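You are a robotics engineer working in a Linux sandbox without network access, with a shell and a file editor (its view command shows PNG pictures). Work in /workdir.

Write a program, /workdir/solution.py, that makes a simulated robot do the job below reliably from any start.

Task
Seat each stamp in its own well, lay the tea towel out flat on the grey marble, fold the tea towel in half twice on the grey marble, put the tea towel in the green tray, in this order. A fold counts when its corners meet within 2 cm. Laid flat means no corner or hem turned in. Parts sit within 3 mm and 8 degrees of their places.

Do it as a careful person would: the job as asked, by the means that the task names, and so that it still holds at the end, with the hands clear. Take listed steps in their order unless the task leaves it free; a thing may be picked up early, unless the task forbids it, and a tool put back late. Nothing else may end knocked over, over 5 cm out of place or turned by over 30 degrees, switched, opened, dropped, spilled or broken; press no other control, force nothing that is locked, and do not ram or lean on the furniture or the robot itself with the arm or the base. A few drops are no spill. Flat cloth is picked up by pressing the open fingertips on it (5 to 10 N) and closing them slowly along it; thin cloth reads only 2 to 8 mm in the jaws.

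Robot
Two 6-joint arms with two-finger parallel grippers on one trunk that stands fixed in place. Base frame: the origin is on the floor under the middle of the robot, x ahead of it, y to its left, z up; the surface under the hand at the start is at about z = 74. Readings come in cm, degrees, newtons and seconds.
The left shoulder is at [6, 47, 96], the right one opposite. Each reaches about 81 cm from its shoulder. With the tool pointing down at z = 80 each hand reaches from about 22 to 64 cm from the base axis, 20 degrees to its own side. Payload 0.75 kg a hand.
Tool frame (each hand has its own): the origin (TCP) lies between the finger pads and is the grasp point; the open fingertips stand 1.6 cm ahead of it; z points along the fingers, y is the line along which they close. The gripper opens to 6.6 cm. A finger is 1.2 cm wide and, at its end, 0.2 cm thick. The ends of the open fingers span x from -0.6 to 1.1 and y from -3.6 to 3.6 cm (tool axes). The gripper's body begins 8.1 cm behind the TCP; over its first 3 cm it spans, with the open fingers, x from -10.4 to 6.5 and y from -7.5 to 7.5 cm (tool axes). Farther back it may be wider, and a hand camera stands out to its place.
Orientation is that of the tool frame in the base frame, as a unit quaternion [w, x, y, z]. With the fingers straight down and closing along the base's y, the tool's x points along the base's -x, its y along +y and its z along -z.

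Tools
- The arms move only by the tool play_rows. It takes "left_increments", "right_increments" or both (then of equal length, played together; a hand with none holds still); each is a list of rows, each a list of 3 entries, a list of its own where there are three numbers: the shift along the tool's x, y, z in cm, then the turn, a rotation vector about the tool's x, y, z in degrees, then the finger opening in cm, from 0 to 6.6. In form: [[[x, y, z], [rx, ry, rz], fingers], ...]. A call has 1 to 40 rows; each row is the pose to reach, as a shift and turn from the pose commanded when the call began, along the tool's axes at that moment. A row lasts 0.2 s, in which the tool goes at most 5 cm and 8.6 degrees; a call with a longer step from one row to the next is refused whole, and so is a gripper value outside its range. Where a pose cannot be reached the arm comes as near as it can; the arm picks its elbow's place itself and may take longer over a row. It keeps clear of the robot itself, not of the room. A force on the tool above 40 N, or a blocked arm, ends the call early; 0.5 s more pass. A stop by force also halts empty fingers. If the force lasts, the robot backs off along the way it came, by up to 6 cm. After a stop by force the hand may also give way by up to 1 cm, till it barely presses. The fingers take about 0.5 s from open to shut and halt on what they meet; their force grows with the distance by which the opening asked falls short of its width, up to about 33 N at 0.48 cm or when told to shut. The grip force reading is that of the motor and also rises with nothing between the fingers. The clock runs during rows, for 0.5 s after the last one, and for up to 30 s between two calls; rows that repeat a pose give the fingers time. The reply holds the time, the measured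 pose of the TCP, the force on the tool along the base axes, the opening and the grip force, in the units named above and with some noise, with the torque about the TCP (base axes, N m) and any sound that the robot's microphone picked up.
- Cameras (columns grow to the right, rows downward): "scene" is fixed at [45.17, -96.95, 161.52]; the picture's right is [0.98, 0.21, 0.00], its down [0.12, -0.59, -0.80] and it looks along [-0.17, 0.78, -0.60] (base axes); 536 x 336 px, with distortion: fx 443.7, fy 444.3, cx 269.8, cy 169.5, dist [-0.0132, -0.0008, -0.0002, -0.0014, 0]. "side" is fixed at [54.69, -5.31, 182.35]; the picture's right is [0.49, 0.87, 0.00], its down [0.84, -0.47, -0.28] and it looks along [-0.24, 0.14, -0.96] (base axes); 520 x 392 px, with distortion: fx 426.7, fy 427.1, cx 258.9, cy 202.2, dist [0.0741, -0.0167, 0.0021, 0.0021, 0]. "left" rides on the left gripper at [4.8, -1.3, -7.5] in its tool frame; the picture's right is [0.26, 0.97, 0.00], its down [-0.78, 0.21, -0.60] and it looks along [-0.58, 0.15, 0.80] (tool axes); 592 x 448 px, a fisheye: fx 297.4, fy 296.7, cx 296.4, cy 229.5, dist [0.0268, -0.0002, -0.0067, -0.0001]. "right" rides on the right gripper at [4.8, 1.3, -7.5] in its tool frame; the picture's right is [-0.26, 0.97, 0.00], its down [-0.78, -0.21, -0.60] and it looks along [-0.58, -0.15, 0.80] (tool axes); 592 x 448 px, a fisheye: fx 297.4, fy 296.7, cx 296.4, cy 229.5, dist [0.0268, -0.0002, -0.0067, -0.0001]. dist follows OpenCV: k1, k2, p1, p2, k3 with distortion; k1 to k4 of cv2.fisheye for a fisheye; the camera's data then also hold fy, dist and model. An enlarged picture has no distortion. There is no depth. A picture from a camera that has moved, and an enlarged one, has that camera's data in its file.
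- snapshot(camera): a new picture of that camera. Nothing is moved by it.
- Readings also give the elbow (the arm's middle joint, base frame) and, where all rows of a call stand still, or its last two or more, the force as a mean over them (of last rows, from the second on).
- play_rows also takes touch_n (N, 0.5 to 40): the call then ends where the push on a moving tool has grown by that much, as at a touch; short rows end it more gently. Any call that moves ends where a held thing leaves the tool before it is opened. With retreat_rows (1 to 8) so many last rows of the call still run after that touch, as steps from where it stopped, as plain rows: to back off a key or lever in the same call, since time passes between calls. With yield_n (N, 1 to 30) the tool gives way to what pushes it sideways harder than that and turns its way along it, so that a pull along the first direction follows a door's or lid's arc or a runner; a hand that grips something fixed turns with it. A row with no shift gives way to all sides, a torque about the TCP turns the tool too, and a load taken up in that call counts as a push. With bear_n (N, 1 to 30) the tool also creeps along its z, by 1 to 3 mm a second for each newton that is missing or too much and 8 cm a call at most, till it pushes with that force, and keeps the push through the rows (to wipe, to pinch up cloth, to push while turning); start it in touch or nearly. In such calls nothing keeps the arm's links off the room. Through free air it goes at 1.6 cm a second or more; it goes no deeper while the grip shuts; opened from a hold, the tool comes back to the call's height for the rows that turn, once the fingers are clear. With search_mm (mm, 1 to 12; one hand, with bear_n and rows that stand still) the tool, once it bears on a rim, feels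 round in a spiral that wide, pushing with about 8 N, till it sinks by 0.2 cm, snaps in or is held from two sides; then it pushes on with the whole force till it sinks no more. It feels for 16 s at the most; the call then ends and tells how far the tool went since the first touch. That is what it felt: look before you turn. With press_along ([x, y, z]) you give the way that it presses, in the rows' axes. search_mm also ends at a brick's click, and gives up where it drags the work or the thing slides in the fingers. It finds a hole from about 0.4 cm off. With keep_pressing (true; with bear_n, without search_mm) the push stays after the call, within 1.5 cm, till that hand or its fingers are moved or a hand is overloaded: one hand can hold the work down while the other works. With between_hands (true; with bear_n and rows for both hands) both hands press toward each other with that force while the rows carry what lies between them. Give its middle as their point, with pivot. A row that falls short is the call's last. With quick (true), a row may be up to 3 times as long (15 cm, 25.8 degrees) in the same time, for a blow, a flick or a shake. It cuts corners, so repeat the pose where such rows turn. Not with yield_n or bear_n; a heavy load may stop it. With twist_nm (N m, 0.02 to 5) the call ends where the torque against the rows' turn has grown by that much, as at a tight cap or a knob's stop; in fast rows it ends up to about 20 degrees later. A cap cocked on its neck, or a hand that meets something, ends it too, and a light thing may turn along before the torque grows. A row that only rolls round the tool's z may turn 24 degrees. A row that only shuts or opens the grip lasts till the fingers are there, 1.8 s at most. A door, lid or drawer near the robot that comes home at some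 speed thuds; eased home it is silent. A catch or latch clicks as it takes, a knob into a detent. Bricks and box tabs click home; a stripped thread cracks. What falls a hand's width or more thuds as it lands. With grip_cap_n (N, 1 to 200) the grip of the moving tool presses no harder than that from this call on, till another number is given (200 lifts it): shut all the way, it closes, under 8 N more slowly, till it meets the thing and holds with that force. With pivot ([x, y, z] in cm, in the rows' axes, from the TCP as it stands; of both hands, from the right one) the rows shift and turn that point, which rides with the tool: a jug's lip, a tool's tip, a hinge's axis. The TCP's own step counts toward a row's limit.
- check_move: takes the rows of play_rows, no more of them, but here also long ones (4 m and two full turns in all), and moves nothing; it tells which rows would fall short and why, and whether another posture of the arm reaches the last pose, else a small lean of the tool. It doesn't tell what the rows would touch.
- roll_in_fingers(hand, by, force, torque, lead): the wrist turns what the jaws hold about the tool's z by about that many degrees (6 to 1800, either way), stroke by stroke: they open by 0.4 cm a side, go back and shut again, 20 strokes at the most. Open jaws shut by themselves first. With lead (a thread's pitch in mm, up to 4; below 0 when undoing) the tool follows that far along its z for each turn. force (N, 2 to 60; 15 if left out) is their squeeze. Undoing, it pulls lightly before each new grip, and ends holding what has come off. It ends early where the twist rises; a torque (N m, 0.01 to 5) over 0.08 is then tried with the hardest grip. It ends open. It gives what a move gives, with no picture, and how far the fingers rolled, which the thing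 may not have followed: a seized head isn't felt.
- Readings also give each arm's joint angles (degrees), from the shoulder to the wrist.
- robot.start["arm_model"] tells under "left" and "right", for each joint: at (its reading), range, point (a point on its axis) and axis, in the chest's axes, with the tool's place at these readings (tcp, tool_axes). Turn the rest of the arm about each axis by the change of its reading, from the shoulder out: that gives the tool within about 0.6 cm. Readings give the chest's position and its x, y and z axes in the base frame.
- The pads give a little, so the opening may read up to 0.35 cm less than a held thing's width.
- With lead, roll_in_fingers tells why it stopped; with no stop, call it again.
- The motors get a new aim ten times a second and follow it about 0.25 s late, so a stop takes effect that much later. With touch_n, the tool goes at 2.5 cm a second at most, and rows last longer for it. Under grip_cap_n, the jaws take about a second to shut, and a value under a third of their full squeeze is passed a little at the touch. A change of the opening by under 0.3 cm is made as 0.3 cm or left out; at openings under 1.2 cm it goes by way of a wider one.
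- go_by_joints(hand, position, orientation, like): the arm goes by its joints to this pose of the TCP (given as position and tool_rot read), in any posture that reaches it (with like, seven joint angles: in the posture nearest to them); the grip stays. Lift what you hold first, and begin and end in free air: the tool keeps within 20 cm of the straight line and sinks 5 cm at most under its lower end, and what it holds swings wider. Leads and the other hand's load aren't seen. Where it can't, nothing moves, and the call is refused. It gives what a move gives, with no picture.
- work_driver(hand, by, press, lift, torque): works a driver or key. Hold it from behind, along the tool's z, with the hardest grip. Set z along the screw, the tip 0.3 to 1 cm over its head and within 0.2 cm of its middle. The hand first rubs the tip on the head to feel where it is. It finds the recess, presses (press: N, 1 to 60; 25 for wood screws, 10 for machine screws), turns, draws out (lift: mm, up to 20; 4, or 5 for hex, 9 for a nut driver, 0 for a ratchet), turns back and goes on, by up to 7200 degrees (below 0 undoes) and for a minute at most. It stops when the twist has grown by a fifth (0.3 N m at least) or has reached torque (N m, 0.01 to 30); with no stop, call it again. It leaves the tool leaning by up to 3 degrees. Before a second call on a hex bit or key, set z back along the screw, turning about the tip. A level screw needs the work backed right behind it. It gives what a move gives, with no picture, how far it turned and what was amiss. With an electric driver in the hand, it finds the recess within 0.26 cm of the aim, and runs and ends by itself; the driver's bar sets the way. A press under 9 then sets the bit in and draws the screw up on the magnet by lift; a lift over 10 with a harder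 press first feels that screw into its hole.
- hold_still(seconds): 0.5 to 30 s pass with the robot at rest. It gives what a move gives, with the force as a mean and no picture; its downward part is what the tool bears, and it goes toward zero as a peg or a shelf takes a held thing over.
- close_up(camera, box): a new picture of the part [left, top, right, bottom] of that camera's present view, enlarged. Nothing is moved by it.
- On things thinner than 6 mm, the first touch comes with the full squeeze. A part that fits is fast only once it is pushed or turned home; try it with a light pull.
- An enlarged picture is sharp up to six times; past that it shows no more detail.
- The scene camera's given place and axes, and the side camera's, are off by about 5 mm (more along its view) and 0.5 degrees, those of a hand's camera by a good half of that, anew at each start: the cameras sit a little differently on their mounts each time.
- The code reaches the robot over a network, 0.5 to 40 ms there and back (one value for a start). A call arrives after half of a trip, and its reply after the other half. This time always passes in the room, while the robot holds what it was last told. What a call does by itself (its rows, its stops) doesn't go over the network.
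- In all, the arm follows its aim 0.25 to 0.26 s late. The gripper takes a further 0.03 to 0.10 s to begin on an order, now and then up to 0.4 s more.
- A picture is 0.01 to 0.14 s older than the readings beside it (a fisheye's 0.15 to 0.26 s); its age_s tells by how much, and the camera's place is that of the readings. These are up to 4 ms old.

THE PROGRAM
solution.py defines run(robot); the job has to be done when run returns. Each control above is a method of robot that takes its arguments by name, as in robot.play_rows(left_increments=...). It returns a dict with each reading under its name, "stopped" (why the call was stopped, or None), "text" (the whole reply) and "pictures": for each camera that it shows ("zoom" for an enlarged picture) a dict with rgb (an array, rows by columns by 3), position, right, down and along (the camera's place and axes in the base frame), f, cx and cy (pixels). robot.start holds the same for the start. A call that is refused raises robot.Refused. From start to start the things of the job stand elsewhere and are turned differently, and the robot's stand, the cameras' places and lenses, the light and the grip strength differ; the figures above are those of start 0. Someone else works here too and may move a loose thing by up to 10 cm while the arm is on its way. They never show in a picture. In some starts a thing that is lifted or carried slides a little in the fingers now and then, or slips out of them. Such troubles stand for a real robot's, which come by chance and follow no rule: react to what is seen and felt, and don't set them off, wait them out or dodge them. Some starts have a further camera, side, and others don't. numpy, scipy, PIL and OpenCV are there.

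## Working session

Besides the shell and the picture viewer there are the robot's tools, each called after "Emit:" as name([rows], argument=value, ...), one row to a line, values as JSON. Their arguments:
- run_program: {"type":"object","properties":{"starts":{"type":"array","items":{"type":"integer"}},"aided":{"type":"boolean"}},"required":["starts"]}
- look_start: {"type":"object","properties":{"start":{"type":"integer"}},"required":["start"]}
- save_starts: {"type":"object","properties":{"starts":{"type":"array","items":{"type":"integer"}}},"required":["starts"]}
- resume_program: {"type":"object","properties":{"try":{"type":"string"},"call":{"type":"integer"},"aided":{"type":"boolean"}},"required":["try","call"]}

Start 0 reads:
time: 0.0
left_position: [32.2, 14.77, 102.36]
left_tool_rot: [-0.003, 0.0, 1.0, 0.005]
left_force: [0.9, -0.1, 0.2]
left_torque: [0.0, 0.01, 0.01]
left_finger_gap: 6.61
left_grasp_force: 0.1
left_joint angles: [50.9, 11.6, 0.0, 82.0, 0.0, 87.2, 50.8]
left_elbow: [13.5, 37.79, 124.2]
right_position: [27.24, -9.94, 106.77]
right_tool_rot: [-0.002, -0.002, 1.0, -0.004]
right_force: [0.2, 0.5, -1.4]
right_torque: [0.0, 0.05, -0.04]
right_finger_gap: 6.61
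right_grasp_force: 0.1
right_joint angles: [60.2, 14.1, 0.0, 70.0, 0.0, 96.5, 60.0]
right_elbow: [12.49, -35.7, 123.7]
chest position: [-0.02, 0.0, 95.99]
chest axes: [[1.0, 0.0004, 0.0], [-0.0004, 1.0, 0.0], [0.0, 0.0, 1.0]]
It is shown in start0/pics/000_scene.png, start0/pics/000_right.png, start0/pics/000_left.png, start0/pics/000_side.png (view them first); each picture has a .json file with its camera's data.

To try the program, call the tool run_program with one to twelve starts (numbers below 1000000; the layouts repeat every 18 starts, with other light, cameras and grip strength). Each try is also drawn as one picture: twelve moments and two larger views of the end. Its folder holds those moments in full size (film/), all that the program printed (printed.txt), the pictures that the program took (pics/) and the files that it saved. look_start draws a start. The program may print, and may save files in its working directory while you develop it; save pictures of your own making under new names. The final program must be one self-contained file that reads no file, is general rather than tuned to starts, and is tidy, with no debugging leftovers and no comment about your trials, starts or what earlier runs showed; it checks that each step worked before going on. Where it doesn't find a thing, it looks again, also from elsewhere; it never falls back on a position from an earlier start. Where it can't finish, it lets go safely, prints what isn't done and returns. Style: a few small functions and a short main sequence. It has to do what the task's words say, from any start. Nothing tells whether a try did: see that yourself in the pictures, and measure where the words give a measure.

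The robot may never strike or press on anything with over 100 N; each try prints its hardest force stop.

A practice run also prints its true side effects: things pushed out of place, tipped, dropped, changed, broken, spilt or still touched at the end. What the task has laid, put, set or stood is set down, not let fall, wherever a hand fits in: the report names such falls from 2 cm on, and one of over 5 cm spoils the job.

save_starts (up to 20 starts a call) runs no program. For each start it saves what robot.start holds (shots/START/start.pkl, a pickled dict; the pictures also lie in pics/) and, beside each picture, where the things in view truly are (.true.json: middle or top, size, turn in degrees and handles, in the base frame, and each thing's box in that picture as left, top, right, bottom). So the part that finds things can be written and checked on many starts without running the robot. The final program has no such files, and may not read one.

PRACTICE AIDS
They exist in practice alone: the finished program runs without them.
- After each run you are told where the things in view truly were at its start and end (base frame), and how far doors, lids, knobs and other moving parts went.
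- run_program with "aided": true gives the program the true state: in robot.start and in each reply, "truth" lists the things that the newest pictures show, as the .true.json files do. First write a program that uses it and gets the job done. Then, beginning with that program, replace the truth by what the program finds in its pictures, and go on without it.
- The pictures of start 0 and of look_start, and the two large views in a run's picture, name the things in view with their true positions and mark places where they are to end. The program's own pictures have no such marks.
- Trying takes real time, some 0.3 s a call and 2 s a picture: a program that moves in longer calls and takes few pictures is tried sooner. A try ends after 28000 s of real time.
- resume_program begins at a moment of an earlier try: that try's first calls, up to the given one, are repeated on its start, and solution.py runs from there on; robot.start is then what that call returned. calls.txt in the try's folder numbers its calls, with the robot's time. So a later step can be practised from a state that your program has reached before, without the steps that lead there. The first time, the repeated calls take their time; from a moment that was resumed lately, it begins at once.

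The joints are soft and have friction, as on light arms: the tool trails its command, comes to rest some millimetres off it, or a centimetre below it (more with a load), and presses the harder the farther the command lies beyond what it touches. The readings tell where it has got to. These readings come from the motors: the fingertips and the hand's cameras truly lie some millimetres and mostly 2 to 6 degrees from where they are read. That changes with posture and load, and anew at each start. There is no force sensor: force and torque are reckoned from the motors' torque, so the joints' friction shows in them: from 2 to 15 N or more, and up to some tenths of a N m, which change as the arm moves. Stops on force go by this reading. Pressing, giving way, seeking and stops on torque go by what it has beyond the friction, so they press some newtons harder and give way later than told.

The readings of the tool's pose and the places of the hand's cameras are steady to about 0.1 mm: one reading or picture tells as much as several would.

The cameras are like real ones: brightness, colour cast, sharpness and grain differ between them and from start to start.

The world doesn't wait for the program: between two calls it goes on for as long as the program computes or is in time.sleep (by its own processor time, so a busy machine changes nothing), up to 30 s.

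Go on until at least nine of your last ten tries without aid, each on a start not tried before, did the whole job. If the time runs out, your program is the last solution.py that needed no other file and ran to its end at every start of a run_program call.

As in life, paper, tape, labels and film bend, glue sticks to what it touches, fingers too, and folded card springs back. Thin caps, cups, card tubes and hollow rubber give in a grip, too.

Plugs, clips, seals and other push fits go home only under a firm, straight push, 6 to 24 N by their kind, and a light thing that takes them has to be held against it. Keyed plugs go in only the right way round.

```bash
cd /workdir; ls -laR . | head -60; cat start0/pics/*.json; nproc; free -g; python3 -V; pip list 2>/dev/null | head -80
```

```text
.:
total 16
drwxr-xr-x  4 agent agent 4096 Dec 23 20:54 .
drwxr-xr-x 22 root  root  4096 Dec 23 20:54 ..
drwxr-xr-x  2 agent agent 4096 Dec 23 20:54 pics
drwxr-xr-x  3 agent agent 4096 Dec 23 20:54 start0

./pics:
total 8
drwxr-xr-x 2 agent agent 4096 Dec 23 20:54 .
drwxr-xr-x 4 agent agent 4096 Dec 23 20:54 ..

./start0:
total 12
drwxr-xr-x 3 agent agent 4096 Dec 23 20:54 .
drwxr-xr-x 4 agent agent 4096 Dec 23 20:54 ..
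drwxr-xr-x 2 agent agent 4096 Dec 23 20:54 pics

./start0/pics:
total 1352
drwxr-xr-x 2 agent agent   4096 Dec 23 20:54 .
drwxr-xr-x 3 agent agent   4096 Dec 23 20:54 ..
-rw-r--r-- 1 agent agent    274 Jan  1  1970 000_left.json
-rw-r--r-- 1 agent agent 345810 Jan  1  1970 000_left.png
-rw-r--r-- 1 agent agent    276 Jan  1  1970 000_right.json
-rw-r--r-- 1 agent agent 393409 Jan  1  1970 000_right.png
-rw-r--r-- 1 agent agent    276 Jan  1  1970 000_scene.json
-rw-r--r-- 1 agent agent 273119 Jan  1  1970 000_scene.png
-rw-r--r-- 1 agent agent    272 Jan  1  1970 000_side.json
-rw-r--r-- 1 agent agent 337879 Jan  1  1970 000_side.png
{"position": [27.42, 13.47, 109.75], "right": [-0.2556, 0.9667, 0.0109], "down": [0.7799, 0.1995, 0.5933], "along": [0.5714, 0.1602, -0.8049], "f": 297.4, "cx": 296.4, "cy": 229.5, "fy": 296.7, "dist": [0.0268, -0.0002, -0.0067, -0.0001], "model": "fisheye", "age_s": 0.205}{"position": [22.36, -8.66, 114.22], "right": [0.2531, 0.9674, -0.0098], "down": [0.7786, -0.1976, 0.5956], "along": [0.5743, -0.1584, -0.8033], "f": 297.4, "cx": 296.4, "cy": 229.5, "fy": 296.7, "dist": [0.0268, -0.0002, -0.0067, -0.0001], "model": "fisheye", "age_s": 0.231}{"position": [45.17, -96.95, 161.52], "right": [0.9784, 0.2067, 0.0], "down": [0.1238, -0.586, -0.8008], "along": [-0.1655, 0.7835, -0.5989], "f": 443.7, "cx": 269.8, "cy": 169.5, "fy": 444.3, "dist": [-0.0132, -0.0008, -0.0002, -0.0014, 0], "model": "radial", "age_s": 0.037}{"position": [54.69, -5.31, 182.35], "right": [0.4906, 0.8714, 0.0], "down": [0.8366, -0.471, -0.2797], "along": [-0.2437, 0.1372, -0.9601], "f": 426.7, "cx": 258.9, "cy": 202.2, "fy": 427.1, "dist": [0.0741, -0.0167, 0.0021, 0.0021, 0], "model": "radial", "age_s": 0.023}2
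               total        used        free      shared  buff/cache   available
Mem:               3           0           3           0           0           3
Swap:              0           0           0
Python 3.13.15
```

View /workdir/start0/pics/000_scene.png

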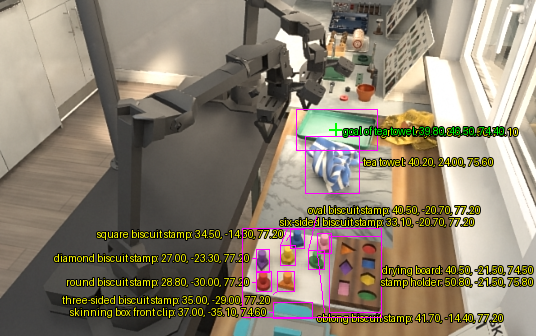

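View /workdir/start0/pics/000_side.png

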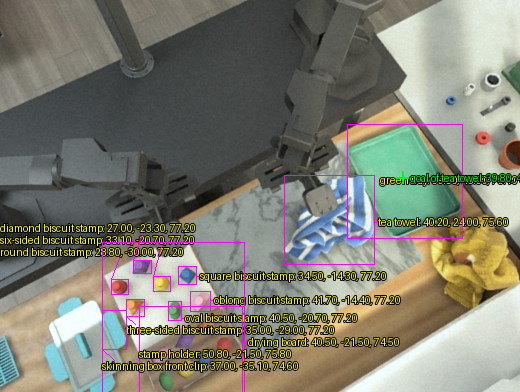

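View /workdir/start0/pics/000_left.png

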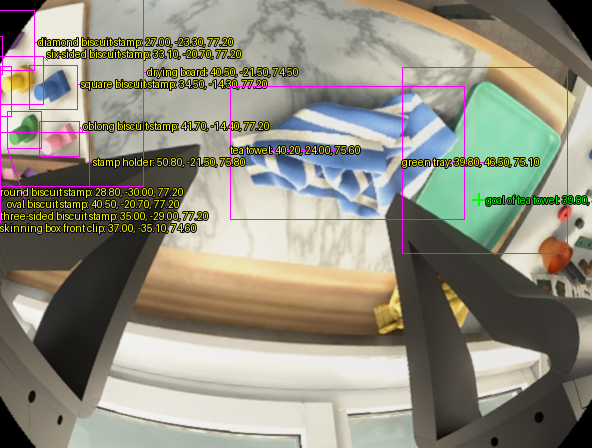

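View /workdir/start0/pics/000_right.png

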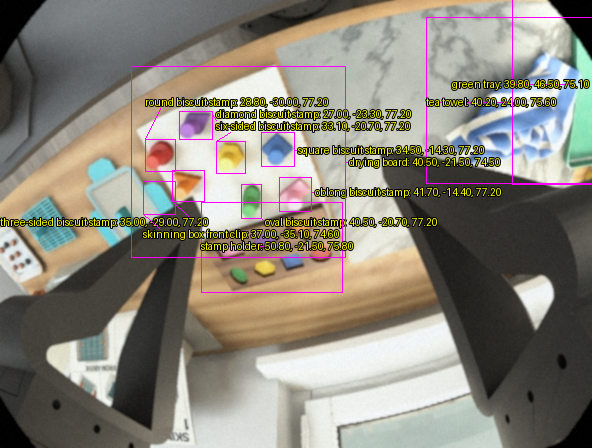

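Emit:
save_starts(starts=[0,1,2,3,4,5,6,7,8,9,10,11,12,13,14,15,16,17])

```text
shots/0: start.pkl, pics/000_scene.true.json, pics/000_right.true.json, pics/000_left.true.json, pics/000_side.true.json
shots/1: start.pkl, pics/000_scene.true.json, pics/000_right.true.json, pics/000_left.true.json, pics/000_side.true.json
shots/2: start.pkl, pics/000_scene.true.json, pics/000_right.true.json, pics/000_left.true.json, pics/000_side.true.json
shots/3: start.pkl, pics/000_scene.true.json, pics/000_right.true.json, pics/000_left.true.json, pics/000_side.true.json
shots/4: start.pkl, pics/000_scene.true.json, pics/000_right.true.json, pics/000_left.true.json, pics/000_side.true.json
shots/5: start.pkl, pics/000_scene.true.json, pics/000_right.true.json, pics/000_left.true.json, pics/000_side.true.json
shots/6: start.pkl, pics/000_scene.true.json, pics/000_right.true.json, pics/000_left.true.json, pics/000_side.true.json
shots/7: start.pkl, pics/000_scene.true.json, pics/000_right.true.json, pics/000_left.true.json, pics/000_side.true.json
shots/8: start.pkl, pics/000_scene.true.json, pics/000_right.true.json, pics/000_left.true.json, pics/000_side.true.json
shots/9: start.pkl, pics/000_scene.true.json, pics/000_right.true.json, pics/000_left.true.json, pics/000_side.true.json
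shots/10: start.pkl, pics/000_scene.true.json, pics/000_right.true.json, pics/000_left.true.json, pics/000_side.true.json
shots/11: start.pkl, pics/000_scene.true.json, pics/000_right.true.json, pics/000_left.true.json, pics/000_side.true.json
shots/12: start.pkl, pics/000_scene.true.json, pics/000_right.true.json, pics/000_left.true.json, pics/000_side.true.json
shots/13: start.pkl, pics/000_scene.true.json, pics/000_right.true.json, pics/000_left.true.json, pics/000_side.true.json
shots/14: start.pkl, pics/000_scene.true.json, pics/000_right.true.json, pics/000_left.true.json, pics/000_side.true.json
shots/15: start.pkl, pics/000_scene.true.json, pics/000_right.true.json, pics/000_left.true.json, pics/000_side.true.json
shots/16: start.pkl, pics/000_scene.true.json, pics/000_right.true.json, pics/000_left.true.json, pics/000_side.true.json
shots/17: start.pkl, pics/000_scene.true.json, pics/000_right.true.json, pics/000_left.true.json, pics/000_side.true.json
```

```bash
cd /workdir; ls -R shots/0; cat shots/0/pics/000_scene.true.json | python3 -m json.tool --compact; python3 - <<'E'
import pickle
s=pickle.load(open('shots/0/start.pkl','rb'))
for k,v in s.items():
    if k=='pictures':
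        for c,p in v.items(): print(c,{a:(b if a!='rgb' else b.shape) for a,b in p.items()})
    else: print(k,repr(v))
E
python3 -c "
import numpy, scipy, cv2, PIL; print(numpy.__version__, scipy.__version__, cv2.__version__, PIL.__version__)"; python3 -c "import matplotlib" ; python3 -c "import mujoco"; python3 -c "import sklearn"; python3 -c "import torch"; which gcc g++ cc
```

```text
shots/0:
pics
start.pkl

shots/0/pics:
000_left.json
000_left.png
000_left.true.json
000_right.json
000_right.png
000_right.true.json
000_scene.json
000_scene.png
000_scene.true.json
000_side.json
000_side.png
000_side.true.json
{"time_s":0.0,"things":[{"name":"round biscuit stamp","centre":[28.8,-30.0,77.2],"size":[3.5,3.5,4.4],"yaw":-2.0,"tilt":0,"foot_top_z":[75.0,79.4],"box":[256,271,271,291]},{"name":"square biscuit stamp","centre":[34.5,-14.3,77.2],"size":[3.1,3.1,4.4],"yaw":-65.0,"tilt":0,"foot_top_z":[75.0,79.4],"box":[290,229,304,248]},{"name":"six-sided biscuit stamp","centre":[33.1,-20.7,77.2],"size":[3.9,3.4,4.4],"yaw":-178.0,"tilt":0,"foot_top_z":[75.0,79.4],"box":[280,245,295,265]},{"name":"oval biscuit stamp","centre":[40.5,-20.7,77.2],"size":[2.7,4.3,4.4],"yaw":-116.0,"tilt":0,"foot_top_z":[75.0,79.4],"box":[308,250,324,269]},{"name":"three-sided biscuit stamp","centre":[35.0,-29.0,77.2],"size":[4.3,3.8,4.4],"yaw":-125.0,"tilt":0,"foot_top_z":[75.0,79.4],"box":[277,271,294,291]},{"name":"diamond biscuit stamp","centre":[27.0,-23.3,77.2],"size":[5.2,3.4,4.4],"yaw":98.0,"tilt":0,"foot_top_z":[75.0,79.4],"box":[256,249,269,272]},{"name":"oblong biscuit stamp","centre":[41.7,-14.4,77.2],"size":[4.2,2.4,4.4],"yaw":112.0,"tilt":0,"foot_top_z":[75.0,79.4],"box":[317,233,331,253]},{"name":"tea towel","centre":[40.2,24.0,75.6],"corners":[[30.2,30.5,74.2],[40.7,9.8,74.1],[46.6,13.8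,74.1],[43.4,34.8,75.3]],"top_z":79.0,"own_corners":[[40.7,9.8,74.1],[46.1,22.7,74.1],[33.3,34.6,74.1],[37.0,27.4,76.8]],"lies_open":0.24,"box":[305,136,359,193]},{"name":"grey marble","top":[41.0,15.0,74.0],"size":[50.0,38.0],"yaw":-90.0},{"name":"towel tray","top":[39.8,46.5,74.4],"size":[19.1,25.6],"yaw":-97.0},{"name":"drying board","centre":[40.5,-21.5,74.5],"size":[22.0,33.0,1.0],"yaw":-90.0,"tilt":0,"foot_top_z":[74.0,75.0],"box":[242,228,381,317]},{"name":"stamp holder","centre":[50.8,-21.5,75.8],"size":[20.8,11.6,1.7],"yaw":-90.0,"tilt":0,"foot_top_z":[75.0,76.7],"box":[329,236,381,312]},{"name":"skinning box front clip","centre":[37.0,-35.1,74.6],"handles":[[37.0,-34.1,74.6]],"moves":"turns","axis":[-1.0,0.0,0.0],"pivot":[37.0,-36.2,74.6],"now":0.0,"shut_open":[0.0,90.0],"box":[273,302,312,318]},{"name":"green tray","centre":[39.8,46.5,75.1],"size":[20.5,27.0,2.2],"yaw":-97.0,"tilt":0,"foot_top_z":[74.0,76.2],"box":[296,109,377,150]}]}
stopped None
text 'time: 0.0\nleft_position: [32.2, 14.77, 102.36]\nleft_tool_rot: [-0.003, 0.0, 1.0, 0.005]\nleft_force: [0.9, -0.1, 0.2]\nleft_torque: [0.0, 0.01, 0.01]\nleft_finger_gap: 6.61\nleft_grasp_force: 0.1\nleft_joint angles: [50.9, 11.6, 0.0, 82.0, 0.0, 87.2, 50.8]\nleft_elbow: [13.5, 37.79, 124.2]\nright_position: [27.24, -9.94, 106.77]\nright_tool_rot: [-0.002, -0.002, 1.0, -0.004]\nright_force: [0.2, 0.5, -1.4]\nright_torque: [0.0, 0.05, -0.04]\nright_finger_gap: 6.61\nright_grasp_force: 0.1\nright_joint angles: [60.2, 14.1, 0.0, 70.0, 0.0, 96.5, 60.0]\nright_elbow: [12.49, -35.7, 123.7]\nchest position: [-0.02, 0.0, 95.99]\nchest axes: [[1.0, 0.0004, 0.0], [-0.0004, 1.0, 0.0], [0.0, 0.0, 1.0]]'
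time 0.0
left_position [32.2, 14.77, 102.36]
left_tool_rot [-0.003, 0.0, 1.0, 0.005]
left_force [0.9, -0.1, 0.2]
left_torque [0.0, 0.01, 0.01]
left_finger_gap 6.61
left_grasp_force 0.1
left_joint angles [50.9, 11.6, 0.0, 82.0, 0.0, 87.2, 50.8]
left_elbow [13.5, 37.79, 124.2]
right_position [27.24, -9.94, 106.77]
right_tool_rot [-0.002, -0.002, 1.0, -0.004]
right_force [0.2, 0.5, -1.4]
right_torque [0.0, 0.05, -0.04]
right_finger_gap 6.61
right_grasp_force 0.1
right_joint angles [60.2, 14.1, 0.0, 70.0, 0.0, 96.5, 60.0]
right_elbow [12.49, -35.7, 123.7]
chest position [-0.02, 0.0, 95.99]
chest axes [[1.0, 0.0004, 0.0], [-0.0004, 1.0, 0.0], [0.0, 0.0, 1.0]]
scene {'position': array([ 45.17, -96.95, 161.52]), 'right': array([0.9784, 0.2067, 0.    ]), 'down': array([ 0.1238, -0.586 , -0.8008]), 'along': array([-0.1655,  0.7835, -0.5989]), 'f': 443.7, 'cx': 269.8, 'cy': 169.5, 'fy': 444.3, 'dist': array([-0.0132, -0.0008, -0.0002, -0.0014,  0.    ]), 'model': 'radial', 'age_s': 0.037, 'rgb': (336, 536, 3)}
right {'position': array([ 22.36,  -8.66, 114.22]), 'right': array([ 0.2531,  0.9674, -0.0098]), 'down': array([ 0.7786, -0.1976,  0.5956]), 'along': array([ 0.5743, -0.1584, -0.8033]), 'f': 297.4, 'cx': 296.4, 'cy': 229.5, 'fy': 296.7, 'dist': array([ 0.0268, -0.0002, -0.0067, -0.0001]), 'model': 'fisheye', 'age_s': 0.231, 'rgb': (448, 592, 3)}
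left {'position': array([ 27.42,  13.47, 109.75]), 'right': array([-0.2556,  0.9667,  0.0109]), 'down': array([0.7799, 0.1995, 0.5933]), 'along': array([ 0.5714,  0.1602, -0.8049]), 'f': 297.4, 'cx': 296.4, 'cy': 229.5, 'fy': 296.7, 'dist': array([ 0.0268, -0.0002, -0.0067, -0.0001]), 'model': 'fisheye', 'age_s': 0.205, 'rgb': (448, 592, 3)}
side {'position': array([ 54.69,  -5.31, 182.35]), 'right': array([0.4906, 0.8714, 0.    ]), 'down': array([ 0.8366, -0.471 , -0.2797]), 'along': array([-0.2437,  0.1372, -0.9601]), 'f': 426.7, 'cx': 258.9, 'cy': 202.2, 'fy': 427.1, 'dist': array([ 0.0741, -0.0167,  0.0021,  0.0021,  0.    ]), 'model': 'radial', 'age_s': 0.023, 'rgb': (392, 520, 3)}
arm_model {'left': {'at': [50.92, 11.58, 0.0, 81.99, -0.01, 87.18, 50.83], 'range': [[-175.0, 175.0], [-104.0, 70.0], [0.0, 0.0], [2.0, 178.0], [-175.0, 175.0], [-105.0, 126.0], [-175.0, 175.0]], 'point': [[6.0, 47.0, -4.8], [6.0, 47.0, 0.0], [6.0, 47.0, 0.0], [13.47, 37.8, 28.19], [26.06, 22.3, 26.95], [32.35, 14.56, 26.33], [32.27, 14.66, 15.86]], 'axis': [[0.0, 0.0, -1.0], [0.7762, 0.6305, 0.0], [0.0, 0.0, 0.0], [0.7762, 0.6305, 0.0], [-0.6292, 0.7747, 0.0622], [0.7762, 0.6304, 0.0002], [0.008, -0.0101, 0.9999]], 'slides': [False, False, False, False, False, False, False], 'tcp': [32.2, 14.76, 6.36], 'tool_axes': [[-1.0, 0.0008, 0.0072], [0.0008, 0.9999, 0.0101], [-0.0072, 0.0101, -0.9999]]}, 'right': {'at': [60.17, 14.06, 0.0, 70.04, 0.0, 96.48, 59.97], 'range': [[-175.0, 175.0], [-104.0, 70.0], [0.0, 0.0], [2.0, 178.0], [-175.0, 175.0], [-105.0, 126.0], [-175.0, 175.0]], 'point': [[6.0, -47.0, -4.81], [6.0, -47.0, 0.0], [6.0, -47.0, 0.0], [12.5, -35.67, 27.66], [22.39, -18.41, 29.71], [27.34, -9.78, 30.74], [27.29, -9.87, 20.27]], 'axis': [[0.0, 0.0, 1.0], [-0.8675, 0.4975, 0.0], [0.0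, 0.0, 0.0], [-0.8675, 0.4975, 0.0], [0.4948, 0.8629, 0.1028], [-0.8675, 0.4974, 0.0001], [-0.005, -0.0087, -1.0]], 'slides': [False, False, False, False, False, False, False], 'tcp': [27.25, -9.95, 10.77], 'tool_axes': [[-1.0, -0.0026, 0.0043], [-0.0026, 1.0, -0.0086], [-0.0042, -0.0087, -1.0]]}}
2.3.5 1.16.1 4.12.0 12.3.0Traceback (most recent call last):
  File "<string>", line 1, in <module>
    import matplotlib
ModuleNotFoundError: No module named 'matplotlib'
Traceback (most recent call last):
  File "<string>", line 1, in <module>
    import sklearn
ModuleNotFoundError: No module named 'sklearn'
Traceback (most recent call last):
  File "<string>", line 1, in <module>
    import torch
ModuleNotFoundError: No module named 'torch'
which: no gcc in (/usr/local/sbin:/usr/local/bin:/usr/sbin:/usr/bin:/sbin:/bin)
which: no g++ in (/usr/local/sbin:/usr/local/bin:/usr/sbin:/usr/bin:/sbin:/bin)
which: no cc in (/usr/local/sbin:/usr/local/bin:/usr/sbin:/usr/bin:/sbin:/bin)
```

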